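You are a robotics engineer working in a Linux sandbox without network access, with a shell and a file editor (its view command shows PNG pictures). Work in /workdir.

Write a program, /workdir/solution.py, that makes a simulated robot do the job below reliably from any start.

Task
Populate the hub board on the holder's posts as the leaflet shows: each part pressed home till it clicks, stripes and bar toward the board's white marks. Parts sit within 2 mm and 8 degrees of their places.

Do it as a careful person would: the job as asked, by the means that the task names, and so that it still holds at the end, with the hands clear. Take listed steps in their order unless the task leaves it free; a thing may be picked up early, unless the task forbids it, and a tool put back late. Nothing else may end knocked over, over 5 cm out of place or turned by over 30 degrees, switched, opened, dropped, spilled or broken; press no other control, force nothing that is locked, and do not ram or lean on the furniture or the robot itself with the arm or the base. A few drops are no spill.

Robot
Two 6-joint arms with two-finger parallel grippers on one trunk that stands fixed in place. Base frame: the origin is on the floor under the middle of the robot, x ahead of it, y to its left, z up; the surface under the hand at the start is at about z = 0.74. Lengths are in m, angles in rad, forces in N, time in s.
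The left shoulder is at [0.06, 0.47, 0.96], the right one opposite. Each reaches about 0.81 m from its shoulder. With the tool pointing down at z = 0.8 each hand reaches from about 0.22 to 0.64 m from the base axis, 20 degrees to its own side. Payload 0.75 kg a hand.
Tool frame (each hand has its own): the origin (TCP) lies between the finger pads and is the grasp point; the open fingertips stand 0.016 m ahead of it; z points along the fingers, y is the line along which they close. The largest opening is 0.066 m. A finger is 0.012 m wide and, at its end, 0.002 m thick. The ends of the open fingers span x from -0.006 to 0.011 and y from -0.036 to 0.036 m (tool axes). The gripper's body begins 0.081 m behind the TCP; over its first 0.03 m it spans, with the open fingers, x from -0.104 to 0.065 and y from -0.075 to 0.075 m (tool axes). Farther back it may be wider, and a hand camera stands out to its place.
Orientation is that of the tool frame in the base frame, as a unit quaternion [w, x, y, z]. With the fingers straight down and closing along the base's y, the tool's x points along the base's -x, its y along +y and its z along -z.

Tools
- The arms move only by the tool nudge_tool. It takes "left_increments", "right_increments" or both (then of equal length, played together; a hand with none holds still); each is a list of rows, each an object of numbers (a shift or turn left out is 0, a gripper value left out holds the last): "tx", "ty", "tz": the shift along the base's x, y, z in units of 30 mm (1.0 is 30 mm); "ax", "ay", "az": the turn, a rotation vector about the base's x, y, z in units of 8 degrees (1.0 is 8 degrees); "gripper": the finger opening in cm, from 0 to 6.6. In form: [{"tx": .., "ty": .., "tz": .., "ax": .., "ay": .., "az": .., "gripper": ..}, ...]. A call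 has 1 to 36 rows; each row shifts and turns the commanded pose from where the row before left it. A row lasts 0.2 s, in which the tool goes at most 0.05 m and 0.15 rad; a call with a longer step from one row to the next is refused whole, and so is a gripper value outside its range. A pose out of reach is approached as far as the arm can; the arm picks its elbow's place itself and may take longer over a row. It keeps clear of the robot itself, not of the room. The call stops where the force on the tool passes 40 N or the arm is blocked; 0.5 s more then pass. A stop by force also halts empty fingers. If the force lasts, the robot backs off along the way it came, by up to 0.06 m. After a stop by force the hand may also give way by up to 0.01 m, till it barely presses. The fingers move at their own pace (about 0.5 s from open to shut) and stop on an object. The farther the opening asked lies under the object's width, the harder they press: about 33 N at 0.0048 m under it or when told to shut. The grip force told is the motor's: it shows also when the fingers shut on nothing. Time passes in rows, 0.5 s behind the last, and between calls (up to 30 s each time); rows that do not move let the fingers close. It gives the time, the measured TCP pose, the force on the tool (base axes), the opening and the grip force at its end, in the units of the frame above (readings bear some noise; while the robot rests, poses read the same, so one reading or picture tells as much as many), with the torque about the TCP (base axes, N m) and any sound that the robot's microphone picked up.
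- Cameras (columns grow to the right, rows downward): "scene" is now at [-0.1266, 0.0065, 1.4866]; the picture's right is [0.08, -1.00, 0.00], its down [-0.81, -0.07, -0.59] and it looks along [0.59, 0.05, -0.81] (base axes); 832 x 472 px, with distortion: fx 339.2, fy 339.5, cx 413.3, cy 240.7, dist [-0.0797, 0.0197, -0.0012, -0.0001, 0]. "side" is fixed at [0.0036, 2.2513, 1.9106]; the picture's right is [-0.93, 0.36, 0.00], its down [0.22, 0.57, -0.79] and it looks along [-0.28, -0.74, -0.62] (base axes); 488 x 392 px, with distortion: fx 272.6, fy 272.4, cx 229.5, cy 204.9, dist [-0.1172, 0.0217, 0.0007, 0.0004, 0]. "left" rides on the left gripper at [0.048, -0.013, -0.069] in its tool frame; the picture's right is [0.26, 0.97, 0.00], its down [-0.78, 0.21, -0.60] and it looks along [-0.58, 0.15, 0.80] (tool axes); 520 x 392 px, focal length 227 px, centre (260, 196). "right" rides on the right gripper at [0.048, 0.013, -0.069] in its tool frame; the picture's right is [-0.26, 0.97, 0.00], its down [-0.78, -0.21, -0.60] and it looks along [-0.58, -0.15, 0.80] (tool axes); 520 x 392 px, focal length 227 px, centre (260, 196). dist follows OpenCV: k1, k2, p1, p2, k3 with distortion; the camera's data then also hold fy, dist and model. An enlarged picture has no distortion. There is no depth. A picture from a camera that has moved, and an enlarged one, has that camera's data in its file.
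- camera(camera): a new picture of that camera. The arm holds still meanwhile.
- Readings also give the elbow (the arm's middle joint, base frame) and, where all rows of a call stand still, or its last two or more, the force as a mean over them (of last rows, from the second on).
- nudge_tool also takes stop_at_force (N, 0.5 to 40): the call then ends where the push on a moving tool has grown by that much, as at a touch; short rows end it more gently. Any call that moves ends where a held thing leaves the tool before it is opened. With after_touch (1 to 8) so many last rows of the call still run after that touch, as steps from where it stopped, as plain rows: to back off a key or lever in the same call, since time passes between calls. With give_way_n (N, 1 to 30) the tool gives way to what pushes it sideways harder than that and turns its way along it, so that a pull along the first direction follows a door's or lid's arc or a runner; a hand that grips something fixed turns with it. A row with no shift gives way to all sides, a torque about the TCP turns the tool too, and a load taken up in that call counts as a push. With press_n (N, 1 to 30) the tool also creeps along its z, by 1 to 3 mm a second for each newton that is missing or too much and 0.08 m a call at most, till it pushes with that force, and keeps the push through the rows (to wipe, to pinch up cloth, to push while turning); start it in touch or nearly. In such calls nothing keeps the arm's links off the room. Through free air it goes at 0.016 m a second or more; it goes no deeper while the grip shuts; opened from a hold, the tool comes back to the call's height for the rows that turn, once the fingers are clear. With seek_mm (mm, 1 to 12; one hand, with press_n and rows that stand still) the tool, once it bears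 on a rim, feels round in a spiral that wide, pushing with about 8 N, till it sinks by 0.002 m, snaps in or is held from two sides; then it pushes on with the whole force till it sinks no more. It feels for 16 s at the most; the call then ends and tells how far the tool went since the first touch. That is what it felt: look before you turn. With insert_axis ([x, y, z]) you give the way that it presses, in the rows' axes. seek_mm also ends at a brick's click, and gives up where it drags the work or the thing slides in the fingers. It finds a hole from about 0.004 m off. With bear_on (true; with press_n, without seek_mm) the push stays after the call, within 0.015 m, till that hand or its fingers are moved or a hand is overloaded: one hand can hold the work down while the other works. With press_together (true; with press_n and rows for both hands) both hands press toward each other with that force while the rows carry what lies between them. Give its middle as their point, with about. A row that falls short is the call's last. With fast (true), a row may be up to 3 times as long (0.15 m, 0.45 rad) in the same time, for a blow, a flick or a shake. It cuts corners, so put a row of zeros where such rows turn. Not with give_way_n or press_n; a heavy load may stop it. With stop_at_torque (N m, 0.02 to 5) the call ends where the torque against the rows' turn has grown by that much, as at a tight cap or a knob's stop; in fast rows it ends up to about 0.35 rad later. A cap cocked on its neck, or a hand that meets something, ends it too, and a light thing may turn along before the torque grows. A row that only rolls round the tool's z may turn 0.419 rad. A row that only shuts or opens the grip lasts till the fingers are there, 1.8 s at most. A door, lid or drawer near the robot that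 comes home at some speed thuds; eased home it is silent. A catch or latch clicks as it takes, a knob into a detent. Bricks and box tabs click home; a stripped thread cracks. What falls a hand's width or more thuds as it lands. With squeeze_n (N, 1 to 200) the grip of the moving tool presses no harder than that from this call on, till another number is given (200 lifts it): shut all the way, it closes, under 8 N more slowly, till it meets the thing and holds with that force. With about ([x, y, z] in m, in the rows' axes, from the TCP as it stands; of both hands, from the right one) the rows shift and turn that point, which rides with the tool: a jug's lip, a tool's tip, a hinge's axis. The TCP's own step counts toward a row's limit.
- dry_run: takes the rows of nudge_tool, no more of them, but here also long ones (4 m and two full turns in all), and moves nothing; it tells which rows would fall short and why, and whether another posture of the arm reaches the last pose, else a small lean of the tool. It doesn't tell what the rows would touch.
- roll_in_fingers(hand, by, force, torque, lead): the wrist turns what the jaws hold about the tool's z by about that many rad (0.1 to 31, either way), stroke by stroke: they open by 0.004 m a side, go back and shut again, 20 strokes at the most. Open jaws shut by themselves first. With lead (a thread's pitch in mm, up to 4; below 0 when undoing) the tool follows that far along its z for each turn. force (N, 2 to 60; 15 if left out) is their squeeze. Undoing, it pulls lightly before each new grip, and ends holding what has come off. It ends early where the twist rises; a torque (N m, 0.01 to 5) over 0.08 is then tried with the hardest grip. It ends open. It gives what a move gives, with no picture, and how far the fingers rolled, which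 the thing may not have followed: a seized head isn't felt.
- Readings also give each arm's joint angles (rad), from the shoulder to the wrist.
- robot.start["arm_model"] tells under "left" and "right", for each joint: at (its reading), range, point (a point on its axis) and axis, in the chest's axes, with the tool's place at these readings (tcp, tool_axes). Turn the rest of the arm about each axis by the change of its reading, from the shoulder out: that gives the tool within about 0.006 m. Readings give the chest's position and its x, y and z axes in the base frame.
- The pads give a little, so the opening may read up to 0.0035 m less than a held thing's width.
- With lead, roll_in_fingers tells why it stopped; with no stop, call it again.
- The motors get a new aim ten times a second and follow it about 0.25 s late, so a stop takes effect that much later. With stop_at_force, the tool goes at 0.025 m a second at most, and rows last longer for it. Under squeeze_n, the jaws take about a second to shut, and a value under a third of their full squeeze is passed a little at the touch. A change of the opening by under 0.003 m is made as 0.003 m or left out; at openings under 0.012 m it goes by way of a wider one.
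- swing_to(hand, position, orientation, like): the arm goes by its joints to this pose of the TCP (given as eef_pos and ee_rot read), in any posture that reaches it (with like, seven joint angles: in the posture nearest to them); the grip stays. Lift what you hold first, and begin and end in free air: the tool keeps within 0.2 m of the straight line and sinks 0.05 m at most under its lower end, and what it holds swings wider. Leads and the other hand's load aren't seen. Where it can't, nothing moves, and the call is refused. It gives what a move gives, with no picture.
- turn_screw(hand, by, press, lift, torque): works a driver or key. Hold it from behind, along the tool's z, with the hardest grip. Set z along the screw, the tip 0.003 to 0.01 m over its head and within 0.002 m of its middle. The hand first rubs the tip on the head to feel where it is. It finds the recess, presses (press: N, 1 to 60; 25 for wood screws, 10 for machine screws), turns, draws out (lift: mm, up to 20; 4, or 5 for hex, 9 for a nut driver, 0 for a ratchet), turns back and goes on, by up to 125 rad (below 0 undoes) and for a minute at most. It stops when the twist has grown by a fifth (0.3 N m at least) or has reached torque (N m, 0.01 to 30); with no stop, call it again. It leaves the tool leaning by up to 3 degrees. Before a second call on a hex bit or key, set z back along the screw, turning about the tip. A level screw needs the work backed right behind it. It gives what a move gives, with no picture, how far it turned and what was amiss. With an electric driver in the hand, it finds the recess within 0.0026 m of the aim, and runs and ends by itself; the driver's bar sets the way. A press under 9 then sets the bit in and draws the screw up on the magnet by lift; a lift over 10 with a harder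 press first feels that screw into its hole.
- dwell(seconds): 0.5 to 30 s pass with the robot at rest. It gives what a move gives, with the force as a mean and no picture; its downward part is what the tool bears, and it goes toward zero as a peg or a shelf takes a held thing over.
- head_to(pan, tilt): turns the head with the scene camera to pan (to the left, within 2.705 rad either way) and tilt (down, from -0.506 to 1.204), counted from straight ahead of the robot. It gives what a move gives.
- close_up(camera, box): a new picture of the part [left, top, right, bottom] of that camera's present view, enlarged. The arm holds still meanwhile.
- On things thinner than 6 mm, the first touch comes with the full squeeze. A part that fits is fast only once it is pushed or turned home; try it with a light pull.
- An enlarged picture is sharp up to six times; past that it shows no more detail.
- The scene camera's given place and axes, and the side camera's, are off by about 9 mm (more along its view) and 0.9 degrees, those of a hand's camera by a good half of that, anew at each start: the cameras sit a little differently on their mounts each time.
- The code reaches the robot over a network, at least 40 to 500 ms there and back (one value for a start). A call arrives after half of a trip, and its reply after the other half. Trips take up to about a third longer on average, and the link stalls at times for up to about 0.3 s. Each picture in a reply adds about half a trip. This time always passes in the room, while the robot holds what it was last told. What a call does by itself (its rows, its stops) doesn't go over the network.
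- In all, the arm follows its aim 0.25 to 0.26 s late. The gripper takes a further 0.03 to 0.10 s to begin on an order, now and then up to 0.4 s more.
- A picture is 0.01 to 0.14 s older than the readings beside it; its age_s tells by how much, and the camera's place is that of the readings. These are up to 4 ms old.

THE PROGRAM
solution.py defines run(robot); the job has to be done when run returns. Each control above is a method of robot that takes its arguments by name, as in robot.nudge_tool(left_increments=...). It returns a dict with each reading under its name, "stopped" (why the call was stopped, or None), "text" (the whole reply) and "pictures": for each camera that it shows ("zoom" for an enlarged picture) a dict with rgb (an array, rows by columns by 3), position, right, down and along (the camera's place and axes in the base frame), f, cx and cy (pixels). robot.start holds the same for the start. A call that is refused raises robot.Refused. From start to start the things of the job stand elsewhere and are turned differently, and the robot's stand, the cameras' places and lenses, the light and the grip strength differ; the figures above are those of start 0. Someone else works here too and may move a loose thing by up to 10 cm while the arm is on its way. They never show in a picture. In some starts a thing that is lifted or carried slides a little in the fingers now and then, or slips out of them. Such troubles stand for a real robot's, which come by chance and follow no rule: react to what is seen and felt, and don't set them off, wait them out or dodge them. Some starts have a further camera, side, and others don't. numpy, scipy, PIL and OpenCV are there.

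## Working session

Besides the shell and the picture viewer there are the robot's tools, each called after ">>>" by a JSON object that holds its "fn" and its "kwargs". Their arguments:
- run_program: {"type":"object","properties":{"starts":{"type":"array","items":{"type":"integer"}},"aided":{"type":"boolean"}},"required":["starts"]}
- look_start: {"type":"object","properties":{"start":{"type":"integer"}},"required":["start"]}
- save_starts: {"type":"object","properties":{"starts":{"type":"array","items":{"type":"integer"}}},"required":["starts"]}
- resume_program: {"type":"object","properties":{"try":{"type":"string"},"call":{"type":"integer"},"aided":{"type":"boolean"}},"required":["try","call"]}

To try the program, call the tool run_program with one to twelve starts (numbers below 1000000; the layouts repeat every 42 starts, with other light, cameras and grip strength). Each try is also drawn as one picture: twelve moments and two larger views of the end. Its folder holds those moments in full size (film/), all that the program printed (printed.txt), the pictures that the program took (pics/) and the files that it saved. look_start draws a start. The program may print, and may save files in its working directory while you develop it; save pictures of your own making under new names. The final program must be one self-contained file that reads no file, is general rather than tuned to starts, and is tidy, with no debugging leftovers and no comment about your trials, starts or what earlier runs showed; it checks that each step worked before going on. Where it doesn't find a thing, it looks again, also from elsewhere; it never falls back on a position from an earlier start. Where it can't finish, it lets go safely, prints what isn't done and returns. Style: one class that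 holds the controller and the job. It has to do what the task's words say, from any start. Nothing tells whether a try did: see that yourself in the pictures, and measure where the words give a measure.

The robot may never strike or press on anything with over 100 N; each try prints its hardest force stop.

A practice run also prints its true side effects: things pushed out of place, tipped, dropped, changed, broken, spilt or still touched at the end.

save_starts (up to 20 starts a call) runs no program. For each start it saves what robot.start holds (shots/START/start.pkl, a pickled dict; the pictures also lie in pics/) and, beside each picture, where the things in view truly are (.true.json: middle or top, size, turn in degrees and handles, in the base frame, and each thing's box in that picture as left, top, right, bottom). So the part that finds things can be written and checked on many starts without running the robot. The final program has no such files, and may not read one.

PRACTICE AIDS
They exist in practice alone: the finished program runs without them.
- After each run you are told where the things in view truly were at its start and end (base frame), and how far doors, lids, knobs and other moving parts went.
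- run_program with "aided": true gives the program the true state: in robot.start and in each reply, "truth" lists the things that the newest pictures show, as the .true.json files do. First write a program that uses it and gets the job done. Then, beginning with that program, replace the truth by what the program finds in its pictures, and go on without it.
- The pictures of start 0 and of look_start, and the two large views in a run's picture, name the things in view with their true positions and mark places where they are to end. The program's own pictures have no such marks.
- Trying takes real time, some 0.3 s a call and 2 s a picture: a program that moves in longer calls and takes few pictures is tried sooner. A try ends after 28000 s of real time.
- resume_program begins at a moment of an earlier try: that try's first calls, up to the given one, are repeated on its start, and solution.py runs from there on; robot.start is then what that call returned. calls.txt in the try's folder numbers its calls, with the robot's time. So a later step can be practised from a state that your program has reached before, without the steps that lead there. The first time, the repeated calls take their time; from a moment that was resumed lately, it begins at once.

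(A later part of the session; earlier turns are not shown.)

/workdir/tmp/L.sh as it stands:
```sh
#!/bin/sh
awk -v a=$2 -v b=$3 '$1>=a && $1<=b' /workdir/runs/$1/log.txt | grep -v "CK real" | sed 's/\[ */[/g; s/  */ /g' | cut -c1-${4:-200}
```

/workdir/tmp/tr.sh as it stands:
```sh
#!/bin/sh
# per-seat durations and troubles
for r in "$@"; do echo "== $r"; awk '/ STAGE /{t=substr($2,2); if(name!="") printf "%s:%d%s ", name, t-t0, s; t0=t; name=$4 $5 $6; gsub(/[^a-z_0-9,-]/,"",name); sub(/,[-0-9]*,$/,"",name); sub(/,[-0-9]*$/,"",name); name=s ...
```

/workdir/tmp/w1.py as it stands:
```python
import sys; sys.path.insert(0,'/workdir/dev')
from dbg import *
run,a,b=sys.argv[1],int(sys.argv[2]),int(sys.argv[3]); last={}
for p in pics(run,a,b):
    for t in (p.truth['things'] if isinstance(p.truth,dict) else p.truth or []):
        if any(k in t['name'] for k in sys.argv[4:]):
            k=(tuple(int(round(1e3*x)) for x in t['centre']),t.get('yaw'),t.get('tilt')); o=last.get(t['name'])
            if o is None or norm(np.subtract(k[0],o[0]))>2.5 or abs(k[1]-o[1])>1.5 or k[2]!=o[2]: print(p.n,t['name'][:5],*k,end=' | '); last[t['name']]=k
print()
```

>>> {"fn": "run_program", "kwargs": {"starts": [66,49,51,70,63,76,45,73], "aided": true}}

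```text
start 66: the program did not end by itself; ended at 22216 s after 7106 calls; force stops 0; side effects: hb choke0 on the floor; picture: runs/042_start66/film.png
truly, at the start (base frame, m): large hub board middle [0.566, 0.145, 0.769], turned -90.0 degrees; upright usb socket middle [0.352, 0.047, 0.753], turned 180.0 degrees; small capacitor middle [0.423, 0.065, 0.754], turned 26.0 degrees; box fuse middle [0.42, 0.182, 0.76], turned 36.0 degrees; square usb socket middle [0.387, -0.008, 0.755], turned -17.0 degrees; box fuse middle [0.332, -0.035, 0.742], turned -62.0 degrees; small capacitor middle [0.329, 0.145, 0.748], turned 179.0 degrees; large capacitor middle [0.651, 0.191, 0.746], turned -70.0 degrees; upright usb socket middle [0.33, 0.009, 0.746], turned -43.0 degrees; tall crystal middle [0.616, -0.006, 0.752], turned -137.0 degrees; small capacitor middle [0.355, -0.041, 0.754], turned -15.0 degrees; upright usb socket middle [0.61, -0.141, 0.753], turned 56.0 degrees; box fuse middle [0.38, -0.214, 0.752], turned 126.0 degrees; power jack middle [0.534, -0.103, 0.755], turned 11.0 degrees; chip module middle [0.375, -0.162, 0.756], turned -54.0 degrees; small capacitor middle [0.339, -0.253, 0.744], turned -156.0 degrees
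truly, at the end (base frame, m): large hub board middle [0.516, -0.007, 0.772], turned -90.0 degrees; upright usb socket middle [0.352, 0.047, 0.753], turned 180.0 degrees; small capacitor middle [0.512, -0.049, 0.773], turned -90.0 degrees; square usb socket middle [0.387, -0.008, 0.755], turned -17.0 degrees; box fuse middle [0.493, -0.049, 0.772], turned -90.0 degrees; small capacitor middle [0.512, 0.007, 0.773], turned -89.0 degrees; large capacitor middle [0.533, 0.023, 0.777], turned -90.0 degrees; upright usb socket middle [0.329, 0.009, 0.743], turned -41.0 degrees; tall crystal middle [0.532, -0.007, 0.774], turned 89.0 degrees; small capacitor middle [0.512, -0.021, 0.773], turned -90.0 degrees; upright usb socket middle [0.61, -0.141, 0.753], turned 56.0 degrees; box fuse middle [0.493, 0.035, 0.772], turned -91.0 degrees; power jack middle [0.534, -0.103, 0.755], turned 8.0 degrees; chip module middle [0.556, -0.007, 0.778], turned -89.0 degrees; small capacitor middle [0.512, 0.035, 0.773], turned -90.0 degrees; box fuse middle [0.493, -0.021, 0.772], turned -84.0 degrees

start 49: the program ran to its end; ended at 4260 s after 1765 calls; force stops 0; side effects: none; picture: runs/042_start49/film.png
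truly, at the start (base frame, m): large hub board middle [0.516, 0.045, 0.769], turned -90.0 degrees; upright usb socket middle [0.281, 0.069, 0.751], turned -3.0 degrees; small capacitor middle [0.34, -0.107, 0.754], turned -57.0 degrees; box fuse middle [0.412, 0.123, 0.744], turned 38.0 degrees; square usb socket middle [0.274, 0.047, 0.746], turned -96.0 degrees; box fuse middle [0.299, -0.115, 0.752], turned 26.0 degrees; small capacitor middle [0.324, -0.143, 0.754], turned 14.0 degrees; large capacitor middle [0.586, -0.115, 0.756], turned 7.0 degrees; upright usb socket middle [0.44, 0.09, 0.753], turned -77.0 degrees; tall crystal middle [0.604, -0.036, 0.742], turned -9.0 degrees; small capacitor middle [0.359, -0.146, 0.754], turned -61.0 degrees; upright usb socket middle [0.487, -0.252, 0.753], turned -70.0 degrees; power jack middle [0.569, -0.07, 0.755], turned 105.0 degrees; chip module middle [0.325, -0.23, 0.756], turned -34.0 degrees; small capacitor middle [0.321, -0.38, 0.744], turned -3.0 degrees; box fuse middle [0.332, -0.066, 0.752], turned -117.0 degrees
truly, at the end (base frame, m): large hub board middle [0.471, -0.104, 0.772], turned -90.0 degrees; upright usb socket middle [0.429, -0.062, 0.774], turned -89.0 degrees; small capacitor middle [0.467, -0.09, 0.773], turned -90.0 degrees; box fuse middle [0.447, -0.146, 0.772], turned 91.0 degrees; square usb socket middle [0.512, -0.067, 0.775], turned -89.0 degrees; box fuse middle [0.448, -0.062, 0.772], turned -93.0 degrees; small capacitor middle [0.467, -0.118, 0.773], turned -90.0 degrees; large capacitor middle [0.488, -0.074, 0.777], turned -90.0 degrees; upright usb socket middle [0.429, -0.09, 0.774], turned -90.0 degrees; tall crystal middle [0.487, -0.104, 0.774], turned -89.0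 degrees; small capacitor middle [0.467, -0.062, 0.773], turned -90.0 degrees; upright usb socket middle [0.429, -0.118, 0.774], turned -90.0 degrees; power jack middle [0.36, 0.071, 0.763], turned 8.0 degrees; chip module middle [0.511, -0.104, 0.778], turned -90.0 degrees; box fuse middle [0.448, -0.09, 0.772], turned -90.0 degrees; upright usb socket middle [0.428, -0.146, 0.774], turned -90.0 degrees
filled 17

start 51: the program ran to its end; ended at 5244 s after 2545 calls; force stops 0; side effects: none; picture: runs/042_start51/film.png
truly, at the start (base frame, m): large hub board middle [0.516, 0.145, 0.769], turned -90.0 degrees; upright usb socket middle [0.601, 0.047, 0.751], turned -17.0 degrees; small capacitor middle [0.441, 0.175, 0.754], turned 14.0 degrees; box fuse middle [0.3, -0.022, 0.752], turned -16.0 degrees; square usb socket middle [0.316, 0.03, 0.755], turned -123.0 degrees; small capacitor middle [0.33, 0.078, 0.754], turned 96.0 degrees; large capacitor middle [0.332, -0.09, 0.756], turned 26.0 degrees; upright usb socket middle [0.61, 0.163, 0.743], turned 29.0 degrees; tall crystal middle [0.276, 0.043, 0.742], turned -165.0 degrees; small capacitor middle [0.473, -0.099, 0.754], turned 25.0 degrees; upright usb socket middle [0.487, -0.166, 0.753], turned 21.0 degrees; box fuse middle [0.476, -0.235, 0.742], turned 62.0 degrees; power jack middle [0.328, 0.057, 0.755], turned -70.0 degrees; chip module middle [0.533, -0.135, 0.756], turned 103.0 degrees; small capacitor middle [0.456, -0.261, 0.744], turned 141.0 degrees; box fuse middle [0.369, -0.005, 0.752], turned 47.0 degrees
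truly, at the end (base frame, m): large hub board middle [0.461, -0.018, 0.772], turned -94.0 degrees; upright usb socket middle [0.422, 0.027, 0.774], turned -94.0 degrees; small capacitor middle [0.458, -0.004, 0.773], turned -99.0 degrees; box fuse middle [0.437, -0.03, 0.772], turned 86.0 degrees; square usb socket middle [0.504, 0.016, 0.775], turned -94.0 degrees; box fuse middle [0.441, 0.026, 0.772], turned 86.0 degrees; small capacitor middle [0.46, 0.024, 0.773], turned -95.0 degrees; large capacitor middle [0.48, 0.011, 0.777], turned -95.0 degrees; upright usb socket middle [0.416, -0.057, 0.774], turned -93.0 degrees; small capacitor middle [0.454, -0.059, 0.773], turned -94.0 degrees; upright usb socket middle [0.418, -0.029, 0.774], turned -94.0 degrees; power jack middle [0.499, -0.058, 0.774], turned -95.0 degrees; chip module middle [0.354, -0.05, 0.756], turned -72.0 degrees; box fuse middle [0.439, -0.002, 0.772], turned -96.0 degrees; upright usb socket middle [0.42, -0.001, 0.774], turned -94.0 degrees; yellow towel middle [0.661, 0.381, 0.762], its own corners [[0.713, 0.492, 0.747], [0.617, 0.48, 0.741], [0.6, 0.423, 0.749], [0.739, 0.289, 0.741]], 20% lying open
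filled 17

start 70: the program ran to its end; ended at 7946 s after 3648 calls; force stops 0; side effects: hb small2 on the floor; picture: runs/042_start70/film.png
truly, at the start (base frame, m): large hub board middle [0.516, 0.145, 0.769], turned -90.0 degrees; upright usb socket middle [0.354, -0.08, 0.753], turned -140.0 degrees; small capacitor middle [0.306, 0.032, 0.754], turned 9.0 degrees; box fuse middle [0.347, 0.009, 0.752], turned 6.0 degrees; square usb socket middle [0.356, 0.037, 0.755], turned -49.0 degrees; box fuse middle [0.411, 0.133, 0.762], turned 116.0 degrees; large capacitor middle [0.626, 0.04, 0.746], turned -58.0 degrees; upright usb socket middle [0.287, 0.092, 0.748], turned 122.0 degrees; tall crystal middle [0.3, 0.202, 0.752], turned -8.0 degrees; small capacitor middle [0.371, 0.008, 0.754], turned -2.0 degrees; upright usb socket middle [0.559, -0.156, 0.753], turned 157.0 degrees; box fuse middle [0.52, -0.236, 0.742], turned 113.0 degrees; power jack middle [0.468, -0.098, 0.755], turned 111.0 degrees; chip module middle [0.507, -0.174, 0.756], turned 16.0 degrees; small capacitor middle [0.334, -0.207, 0.754], turned 41.0 degrees; box fuse middle [0.341, 0.069, 0.752], turned 77.0 degrees
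truly, at the end (base frame, m): large hub board middle [0.489, -0.045, 0.78], turned -95.0 degrees; upright usb socket middle [0.37, -0.11, 0.756], turned -145.0 degrees; small capacitor middle [0.17, -0.074, 0.05], turned 130.0 degrees; box fuse middle [0.326, 0.114, 0.752], turned 90.0 degrees; square usb socket middle [0.379, 0.002, 0.758], turned -55.0 degrees; large capacitor middle [0.62, 0.049, 0.746], turned -58.0 degrees; upright usb socket middle [0.266, 0.102, 0.743], turned -19.0 degrees; tall crystal middle [0.504, -0.046, 0.782], turned 83.0 degrees; small capacitor middle [0.196, 0.016, 0.004], turned -163.0 degrees; upright usb socket middle [0.571, -0.212, 0.764], turned 180.0 degrees; box fuse middle [0.372, 0.113, 0.764], turned -4.0 degrees; power jack middle [0.48, -0.135, 0.762], turned 176.0 degrees; chip module middle [0.528, -0.048, 0.787], turned -95.0 degrees; small capacitor middle [0.337, -0.272, 0.744], turned -37.0 degrees; box fuse middle [0.309, -0.013, 0.742], turned 9.0 degrees; choke coil middle [0.254, -0.127, 0.746], turned 104.0 degrees
filled 2

start 63: the program ran to its end; ended at 6619 s after 2494 calls; force stops 0; side effects: none; picture: runs/042_start63/film.png
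truly, at the start (base frame, m): large hub board middle [0.466, 0.095, 0.769], turned -90.0 degrees; upright usb socket middle [0.334, 0.163, 0.753], turned 22.0 degrees; small capacitor middle [0.48, -0.15, 0.754], turned 75.0 degrees; square usb socket middle [0.284, 0.027, 0.755], turned 134.0 degrees; box fuse middle [0.514, -0.115, 0.752], turned -143.0 degrees; small capacitor middle [0.562, 0.059, 0.744], turned 95.0 degrees; large capacitor middle [0.409, 0.096, 0.756], turned -125.0 degrees; upright usb socket middle [0.306, -0.134, 0.753], turned -123.0 degrees; small capacitor middle [0.312, -0.006, 0.754], turned 15.0 degrees; upright usb socket middle [0.464, -0.235, 0.753], turned 99.0 degrees; power jack middle [0.316, -0.066, 0.755], turned -138.0 degrees; chip module middle [0.424, -0.191, 0.756], turned -152.0 degrees; box fuse middle [0.53, -0.024, 0.752], turned 153.0 degrees; choke coil middle [0.274, -0.172, 0.756], turned 36.0 degrees; upright usb socket middle [0.291, -0.294, 0.747], turned 123.0 degrees; hub kit board middle [0.391, -0.055, 0.752], turned -90.0 degrees
truly, at the end (base frame, m): large hub board middle [0.423, -0.056, 0.772], turned -91.0 degrees; upright usb socket middle [0.38, -0.07, 0.774], turned -92.0 degrees; small capacitor middle [0.419, -0.042, 0.773], turned -90.0 degrees; square usb socket middle [0.464, -0.02, 0.775], turned -91.0 degrees; small capacitor middle [0.418, -0.07, 0.773], turned -92.0 degrees; large capacitor middle [0.44, -0.026, 0.777], turned -91.0 degrees; upright usb socket middle [0.38, -0.098, 0.774], turned -91.0 degrees; small capacitor middle [0.418, -0.098, 0.773], turned -91.0 degrees; upright usb socket middle [0.381, -0.042, 0.774], turned -90.0 degrees; power jack middle [0.463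, -0.094, 0.774], turned -90.0 degrees; chip module middle [0.463, -0.057, 0.778], turned -91.0 degrees; box fuse middle [0.399, -0.098, 0.772], turned -89.0 degrees; upright usb socket middle [0.381, -0.014, 0.774], turned -91.0 degrees; yellow towel middle [0.611, 0.331, 0.762], its own corners [[0.663, 0.442, 0.747], [0.567, 0.43, 0.741], [0.55, 0.373, 0.749], [0.689, 0.239, 0.741]], 20% lying open; hub kit board middle [0.391, -0.055, 0.752], turned -90.0 degrees; board holder middle [0.423, -0.056, 0.761], turned -91.0 degrees
filled 18

start 76: the program ran to its end; ended at 4854 s after 1929 calls; force stops 3, the hardest at 40 N; side effects: none; picture: runs/042_start76/film.png
truly, at the start (base frame, m): large hub board middle [0.566, 0.245, 0.769], turned -90.0 degrees; upright usb socket middle [0.343, 0.278, 0.753], turned 13.0 degrees; small capacitor middle [0.42, 0.121, 0.754], turned 35.0 degrees; box fuse middle [0.488, 0.259, 0.752], turned -66.0 degrees; square usb socket middle [0.679, 0.299, 0.745], turned 86.0 degrees; box fuse middle [0.471, 0.339, 0.742], turned 179.0 degrees; small capacitor middle [0.393, 0.092, 0.754], turned -43.0 degrees; large capacitor middle [0.631, 0.057, 0.756], turned 164.0 degrees; upright usb socket middle [0.419, 0.18, 0.753], turned -86.0 degrees; tall crystal middle [0.347, 0.118, 0.752], turned 108.0 degrees; small capacitor middle [0.417, 0.333, 0.744], turned 12.0 degrees; upright usb socket middle [0.379, -0.028, 0.753], turned -93.0 degrees; power jack middle [0.39, 0.173, 0.755], turned 138.0 degrees; chip module middle [0.357, -0.062, 0.756], turned -29.0 degrees; box fuse middle [0.329, 0.195, 0.742], turned 103.0 degrees; choke coil middle [0.567, -0.024, 0.756], turned -53.0 degrees
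truly, at the end (base frame, m): large hub board middle [0.509, 0.09, 0.772], turned -91.0 degrees; upright usb socket middle [0.467, 0.105, 0.774], turned -93.0 degrees; small capacitor middle [0.505, 0.104, 0.773], turned -92.0 degrees; box fuse middle [0.486, 0.104, 0.772], turned 88.0 degrees; square usb socket middle [0.551, 0.126, 0.775], turned -91.0 degrees; box fuse middle [0.485, 0.076, 0.772], turned -90.0 degrees; small capacitor middle [0.504, 0.076, 0.773], turned -92.0 degrees; large capacitor middle [0.527, 0.119, 0.777], turned -91.0 degrees; upright usb socket middle [0.468, 0.133, 0.774], turned -91.0 degrees; tall crystal middle [0.525, 0.089, 0.774], turned -90.0 degrees; small capacitor middle [0.506, 0.132, 0.773], turned -92.0 degrees; upright usb socket middle [0.466, 0.077, 0.774], turned -91.0 degrees; box fuse middle [0.487, 0.132, 0.772], turned 88.0 degrees; power jack middle [0.549, 0.052, 0.774], turned -91.0 degrees; chip module middle [0.549, 0.089, 0.778], turned -91.0 degrees; box fuse middle [0.485, 0.048, 0.772], turned -91.0 degrees
filled 18

start 45: the program ran to its end; ended at 4238 s after 1899 calls; force stops 0; side effects: none; picture: runs/042_start45/film.png
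truly, at the start (base frame, m): large hub board middle [0.516, 0.245, 0.769], turned -90.0 degrees; upright usb socket middle [0.599, 0.303, 0.747], turned -67.0 degrees; small capacitor middle [0.307, 0.002, 0.754], turned 36.0 degrees; box fuse middle [0.347, 0.343, 0.742], turned 130.0 degrees; square usb socket middle [0.563, 0.164, 0.755], turned -129.0 degrees; box fuse middle [0.324, 0.1, 0.752], turned -165.0 degrees; small capacitor middle [0.474, -0.02, 0.754], turned 47.0 degrees; large capacitor middle [0.259, 0.205, 0.746], turned -3.0 degrees; upright usb socket middle [0.442, 0.19, 0.753], turned 94.0 degrees; tall crystal middle [0.303, 0.309, 0.752], turned 68.0 degrees; small capacitor middle [0.367, 0.141, 0.754], turned 70.0 degrees; upright usb socket middle [0.329, -0.053, 0.753], turned -161.0 degrees; power jack middle [0.325, 0.137, 0.755], turned -167.0 degrees; chip module middle [0.483, -0.091, 0.756], turned 162.0 degrees; small capacitor middle [0.352, -0.156, 0.744], turned 145.0 degrees; box fuse middle [0.339, 0.01, 0.752], turned -64.0 degrees
truly, at the end (base frame, m): large hub board middle [0.466, 0.102, 0.772], turned -91.0 degrees; upright usb socket middle [0.424, 0.116, 0.774], turned -91.0 degrees; small capacitor middle [0.461, 0.06, 0.773], turned -91.0 degrees; box fuse middle [0.443, 0.116, 0.772], turned -91.0 degrees; square usb socket middle [0.508, 0.138, 0.775], turned -92.0 degrees; box fuse middle [0.443, 0.088, 0.772], turned -92.0 degrees; small capacitor middle [0.463, 0.144, 0.773], turned -91.0 degrees; large capacitor middle [0.484, 0.131, 0.777], turned -93.0 degrees; upright usb socket middle [0.424, 0.088, 0.774], turned -91.0 degrees; tall crystal middle [0.482, 0.101, 0.774], turned -92.0 degrees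; small capacitor middle [0.462, 0.116, 0.773], turned -92.0 degrees; upright usb socket middle [0.371, -0.072, 0.761], turned 74.0 degrees; power jack middle [0.506, 0.064, 0.774], turned -91.0 degrees; chip module middle [0.506, 0.101, 0.778], turned -91.0 degrees; box fuse middle [0.444, 0.144, 0.772], turned -93.0 degrees; choke coil middle [0.482, 0.071, 0.774], turned 87.0 degrees
filled 17

start 73: the program ran to its end; ended at 6584 s after 2304 calls; force stops 0; side effects: none; picture: runs/042_start73/film.png
truly, at the start (base frame, m): large hub board middle [0.566, 0.245, 0.769], turned -90.0 degrees; upright usb socket middle [0.414, 0.157, 0.753], turned 66.0 degrees; small capacitor middle [0.39, 0.175, 0.754], turned 11.0 degrees; box fuse middle [0.392, 0.045, 0.752], turned -15.0 degrees; square usb socket middle [0.529, -0.005, 0.755], turned -54.0 degrees; box fuse middle [0.33, 0.214, 0.742], turned 146.0 degrees; small capacitor middle [0.432, 0.1, 0.754], turned -2.0 degrees; large capacitor middle [0.434, 0.179, 0.756], turned 5.0 degrees; upright usb socket middle [0.652, 0.257, 0.743], turned 30.0 degrees; tall crystal middle [0.492, 0.234, 0.752], turned 135.0 degrees; small capacitor middle [0.351, 0.168, 0.754], turned 146.0 degrees; upright usb socket middle [0.349, -0.037, 0.753], turned 89.0 degrees; box fuse middle [0.334, -0.129, 0.742], turned 90.0 degrees; power jack middle [0.383, 0.077, 0.755], turned 152.0 degrees; chip module middle [0.519, -0.04, 0.756], turned 86.0 degrees; choke coil middle [0.377, -0.073, 0.756], turned -54.0 degrees
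truly, at the end (base frame, m): large hub board middle [0.513, 0.17, 0.773], turned -121.0 degrees; upright usb socket middle [0.414, 0.157, 0.753], turned 66.0 degrees; small capacitor middle [0.39, 0.175, 0.754], turned 75.0 degrees; box fuse middle [0.547, 0.107, 0.757], turned -81.0 degrees; square usb socket middle [0.53, -0.005, 0.755], turned -54.0 degrees; box fuse middle [0.33, 0.214, 0.742], turned 146.0 degrees; small capacitor middle [0.433, 0.101, 0.754], turned 52.0 degrees; large capacitor middle [0.434, 0.18, 0.756], turned 88.0 degrees; upright usb socket middle [0.652, 0.257, 0.743], turned 30.0 degrees; tall crystal middle [0.527, 0.161, 0.771], turned -121.0 degrees; small capacitor middle [0.352, 0.168, 0.754], turned 80.0 degrees; upright usb socket middle [0.349, -0.037, 0.753], turned 89.0 degrees; power jack middle [0.383, 0.077, 0.755], turned 155.0 degrees; chip module middle [0.548, 0.149, 0.771], turned -121.0 degrees; box fuse middle [0.41, -0.049, 0.76], turned -180.0 degrees; choke coil middle [0.378, -0.074, 0.756], turned -56.0 degrees
filled 2
```

```bash
cd /workdir; tmp/tr.sh 042_start{66,49,51,70,63,76,45,73}; for r in 66 49 51 70 63 76 45 73; do echo "-- $r"; grep -h " TROUBLE" runs/042_start$r/log.txt | cut -d' ' -f4- | cut -c1-70 | sort | uniq -c | sort -rn | head -8 | tr -s ' ' | tr '\n' ';'; echo; done
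```

```text
== 042_start66
calib:170 surve:196 bring:83p mount:69 surve:0 bring:0 chip,0,:170p cryst0,:97h fuse,-14,:80 fuse,14,:211hph fuse,-42,:107h fuse,42,:293ph!hph small-14,:392h!p!h small14,:64 small-42,:108h small42,:110h large-30,:164ph == 042_start49
calib:165 surve:229 bring:62! mount:144 surve:165 bring:0 chip,0,:117 cryst0,:360!!ph fuse,-42,:314h!hp fuse,-14,:285h!pph fuse,14,:173ph fuse,42,:112h!h small-42,:140p small-14,:138!h small14,:235ph!h small42,:127p large-30,:143p coil,30,:109 host,-37,:163ph jack,37,:537pppppppX usb,--42,:126!h usb,--14,:105h usb,114,:132h usb,442,:179ph
== 042_start51
calib:159 surve:192 bring:0 mount:60 surve:67 bring:0 chip,0,:1325p!!!!!!p!!!!p!pXp cryst0,:96h fuse,14,:557h!h!ph!hh fuse,-14,:96h fuse,42,:180ph fuse,-42,:149ph small14,:103h small-14,:219h small42,:107h small-42,:253h coil,30,:552!!!p large-30,:82 jack,37,:126h host,-37,:124h usb,114,:151h usb,--14,:109h usb,442,:282!ph usb,--42,:255phph
== 042_start70
calib:154 surve:264 bring:0 mount:60 surve:0 bring:0 chip,0,:181 cryst0,:402h!h fuse,-14,:1730!!!h!!!!!!!!!!!!!!Xp fuse,14,:1219h!!!!!!!!!!!!!!!!!!Xp fuse,-42,:1118!!ph!!!!!!!!!!!!!!Xp fuse,42,:2818!!!!h!p!h!!!!!!!!!!Xp
== 042_start63
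calib:162 surve:200 bring:0 mount:76 surve:230 bring:0 chip,0,:72 cryst0,:3632ph!!!h fuse,-42,:111h fuse,-14,:82h fuse,14,:131h fuse,42,:154ph small-42,:90h small-14,:110h small14,:277pppph small42,:324ph!ph large-30,:78h coil,30,:68 host,-37,:124h jack,37,:183hph usb,--42,:91h usb,--14,:117h usb,114,:105h usb,442,:202ph
== 042_start76
calib:180 surve:213 bring:91p mount:75 surve:0 bring:0 chip,0,:175p! cryst0,:327p!!h!h fuse,42,:170h fuse,14,:231pph fuse,-14,:187ph fuse,-42,:301ph!h!p small42,:126!!!! small14,:308p!h small-14,:171! small-42,:135p coil,30,:525!!!ph large-30,:153!h jack,37,:601phpphpph!ph host,-37,:190ph usb,442,:115h usb,114,:175!p usb,--14,:175h usb,--42,:230ph
== 042_start45
calib:177 surve:242 bring:0 mount:73 surve:0 bring:0 chip,0,:199p cryst0,:178ph fuse,42,:103h fuse,14,:149h fuse,-14,:199ph fuse,-42,:98h small42,:114h small14,:88h small-14,:207ph!h small-42,:287ph!ph coil,30,:137h large-30,:124p jack,37,:189ph host,-37,:194ph usb,442,:120h usb,114,:178h usb,--14,:264!ph usb,--42,:918h!p!p!p!p!Xp
== 042_start73
calib:182 surve:232 bring:0 mount:78 surve:137 bring:0 chip,0,:223p cryst0,:230ph!h fuse,42,:658h!!!!!!!!!!!!!!!!!!Xp fuse,14,:544h!!!!!!!!!!!!!!!!!!Xp fuse,-14,:1631h!!!!!!!!!!!!!!!pXp fuse,-42,:2669h!!!!!!!!!!!!!!p!Xp
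-- 66
 12 no coil is within reach; 1 the right hand does not get to its place; 1 the right fingers missed; 1 the hold of a small_cap does not suit its seat; 1 the hold of a fuse does not suit its seat; 1 a coil is not where it was;
-- 49
 2 the right fingers missed; 1 the right arm fell short: stopped in row 7 (right hand): the held thin; 1 the right arm fell short: stopped in row 3 (right hand): the held thin; 1 the hold of a fuse does not suit its seat; 1 a usb is not where it was; 1 a small_cap is not where it was; 1 a small_cap cannot be handed over as it is held; 1 a fuse cannot be handed over as it is held;
-- 51
 8 the board is not where it was; 3 the hold of a coil does not suit its seat; 3 a chip does not go into its holes; 1 the hold of a fuse does not suit its seat; 1 a usb is not where it was; 1 a fuse does not go into its holes; 1 a fuse cannot be handed over as it is held;
-- 70
 56 the holder is not in sight; 5 the right hand does not get to its place; 3 a fuse is not where it was; 1 the right fingers missed; 1 the right arm fell short: stopped in row 2 (left hand): the held thing; 1 the left fingers missed; 1 the left arm fell short: stopped in row 10 (left hand): the held thing;
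-- 63
 1 the right arm fell short: stopped in row 3 (right hand): the held thin; 1 the right arm fell short: stopped in row 2 (left hand): the held thing; 1 the hold of a small_cap does not suit its seat; 1 no crystal is within reach;
-- 76
 2 the right hand does not get to its place; 2 the right fingers missed; 2 the right arm fell short: stopped in row 3 (right hand): the force on ; 2 the board is not where it was; 1 the right arm fell short: stopped in row 4 (right hand): the held thin; 1 the right arm fell short: stopped in row 2 (right hand): the force on ; 1 the hold of a fuse does not suit its seat; 1 a usb is not where it was;
-- 45
 5 the hold of a usb does not suit its seat; 1 the left fingers missed; 1 a usb is not where it was; 1 a small_cap cannot be handed over as it is held;
-- 73
 63 the board is not where it was; 1 the left hand does not get to its place; 1 the left arm fell short: stopped in row 5 (right hand): the held thing; 1 the left arm fell short: stopped in row 16 (left hand): the held thing; 1 the left arm fell short: stopped in row 15 (left hand): the held thing;
```

```bash
cd /workdir && python3 tmp/w1.py 042_start73 200 700 "hub board" "board holder"; grep -n "TROUBLE" runs/042_start73/log.txt | head -3 | cut -c1-150; tmp/L.sh 042_start73 385 460 230 | grep -v "last fit"
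```

```text
200 large (521, 95, 772) -90.0 0 | 519 large (519, 96, 776) -90.0 2 | 524 large (439, 279, 855) -177.0 37 | 532 large (514, 174, 773) -122.0 14 | 
136:396 t971 TROUBLE the left arm fell short: stopped in row 5 (right hand): the held thing left the tool; the commanded pose is now the measured one
194:524 t1222 TROUBLE the board is not where it was
200:537 t1256 TROUBLE the board is not where it was
389 t956 hold r crystal True views 2 share 0.67 len 134 d [0.31 0.37 -1.14] rot [0.01 -0.06 -0.01] mid [8.13 -0.71 17.4 ] gap 10.2 bite [0. 0.]
395 t968 settle l 1.3 0.4,0.1,1.2 1.7,-1.1,0.6 1.3,0.1,1.0 1.2,-1.6,0.8 0.6,0.6,-0.5
396 t971 TEXT stopped in row 5 (right hand): the held thing left the tool; the commanded pose is now the measured one
396 t971 settle l 0.9 1.4,0.2,0.7
396 t971 closed gap 11.2 for 4.0 err [-1.25 -0.28 -0.96] [0. -0.01 -0. ]
396 t971 TROUBLE the left arm fell short: stopped in row 5 (right hand): the held thing left the tool; the commanded pose is now the measured one
405 t983 examine [364. 45. 754.] crystal [364.1 46.4 752.6] [-0.04 -1. -0.06] beside 0.02 crystal:40/0.73 crystal:39/0.72 host:13/0.37
405 t983 PICK right crystal [364. 46. 753.] cost 11.2 own 5.3 tilt 14 hz -0.17 w 10.3 9.0 bite [8.66 0.6 ]
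410 t1000 settle r 1.3 -0.3,0.9,0.1
413 t1007 settle r 0.9 -0.9,0.3,0.2 0.7,0.6,1.3 -0.1,-0.9,0.4
414 t1009 closed gap 10.6 for 10.3 err [0.81 0.11 -0.52] [-0. -0. 0.]
416 t1011 hold r crystal True views 1 share 0.64 len 73 d [1.24 -0.39 0.75] rot [0.03 0.01 0.06] mid [7.91 -0.39 16.43] gap 10.6 bite [0.41 0.98]
416 t1011 HANDOVER from right cost 2.8 offer 2.4 at [384. -60. 804.] w 4.0
423 t1028 hold r crystal True views 2 share 0.55 len 135 d [0.51 0.21 -1. ] rot [0. 0.06 0.01] mid [8.41 -0.18 15.43] gap 10.6 bite [3. 0.81]
425 t1032 settle l 1.3 0.6,-0.3,-0.7
427 t1036 settle l 0.9 0.9,0.2,-0.2 0.7,-0.3,0.4
428 t1037 closed gap 2.6 for 4.0 err [-0.06 -0.9 -0.77] [-0. -0. 0.]
431 t1042 hold l crystal True views 1 share 0.50 len 65 d [0.38 1.14 -1.08] rot [0.03 -0.02 -0.02] mid [11.44 1.16 21.19] gap 2.6 bite [3.98 0.98]
431 t1042 INSERT left ('crystal', 0, 16) cost 3.9 tilt 39 q3 1.17 travel 9.0
437 t1053 hold l crystal True views 2 share 0.51 len 132 d [0.75 -0.29 -1.64] rot [-0.03 -0.01 -0.02] mid [12.19 0.87 19.55] gap 2.6 bite [8.26 0.77]
437 t1053 board d [1.2 0.93 0.08] [2.41 -5.81 -11.01] share 0.62 | tips [-2.55 -3.03 4.03] rot [0.01 -0. 0.05]
440 t1061 settle l 1.1 -0.2,-1.5,1.7 0.6,1.1,-0.2 0.3,0.5,-0.2
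444 t1069 feel 1.9,-1.1,0.1/3/6N 1.7,-2.1,0.1/5/6N -1.2,0.4,-0.3/1/6N 0.5,-0.3,-2.6/5/5N
448 t1072 hold l crystal True views 2 share 0.48 len 128 d [-0.27 -0.02 0.4 ] rot [-0.01 0.01 -0.04] mid [11.92 0.85 19.94] gap 2.6 bite [7.65 0.16]
448 t1072 board d [0.65 0.13 -0.07] [2.21 -1.93 -0.84] share 0.59 | tips [0.16 -0.14 -3.06] rot [-0.02 0. 0.05]
451 t1077 TEXT heard: snap
452 t1078 press way 2.3 0.1,0.3,-0.1/7N 0.1,0.5,-0.2/10N -0.2,0.7,-0.9/12N -0.8,1.2,-1.0/-1N
454 t1082 inserted True 2
454 t1082 STAGE ('fuse', 42, -23) {'usb': 1}
454 t1082 PICK right fuse [336. -132. 742.] cost 11.9 own 6.2 tilt 4 hz -0.00 w 8.4 6.0 bite [4.06 1.24]
459 t1099 settle r 1.3 0.6,0.7,-0.6
```

```bash
cd /workdir && python3 tmp/w1.py 042_start70 200 800 "hub board" "board holder" "kit board"; grep "TROUBLE" runs/042_start70/log.txt | head -8 | cut -c1-150
```

```text
204 large (470, -5, 772) -90.0 0 | 419 large (465, -7, 787) -90.0 4 | 424 large (499, -56, 780) -98.0 2 | 
304 t704 TROUBLE the right arm fell short: stopped in row 2 (left hand): the held thing left the tool; the commanded pose is now the measured one
420 t1087 TROUBLE the left arm fell short: stopped in row 10 (left hand): the held thing left the tool; the commanded pose is now the measured one
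480 t1366 TROUBLE a fuse is not where it was
636 t1776 TROUBLE the right hand does not get to its place
715 t1957 TROUBLE the holder is not in sight
749 t2017 TROUBLE the holder is not in sight
783 t2078 TROUBLE the holder is not in sight
817 t2139 TROUBLE the holder is not in sight
```

```bash
cd /workdir && ls && wc -l src/* dev/*.py && cat build.sh && cat solution.py && ls runs | tail -20
```

```text
build.sh
dev
pics
runs
shots
solution.py
src
start0
tmp
   295 src/a_geom.py
   268 src/b_kit.py
   382 src/c_vision.py
   183 src/d_plan.py
   470 src/e_job.py
   249 src/f_find.py
   492 src/g_parts.py
    64 dev/board.py
   152 dev/bot.py
   102 dev/ctl.py
    27 dev/dbg.py
    98 dev/lib.py
  2339 dev/main.py
   178 dev/vis.py
   113 dev/wrap.py
  5412 total
#!/bin/sh
cd /workdir; cat src/*.py > dev/main.py
import sys; sys.path.insert(0,'/workdir/dev')
from wrap import *
def run(robot):
    Dev(robot).explore()
040_start24
040_start31
040_start33
040_start7
041_start0
041_start10
041_start11
041_start2
041_start24
041_start31
041_start33
041_start7
042_start45
042_start49
042_start51
042_start63
042_start66
042_start70
042_start73
042_start76
```

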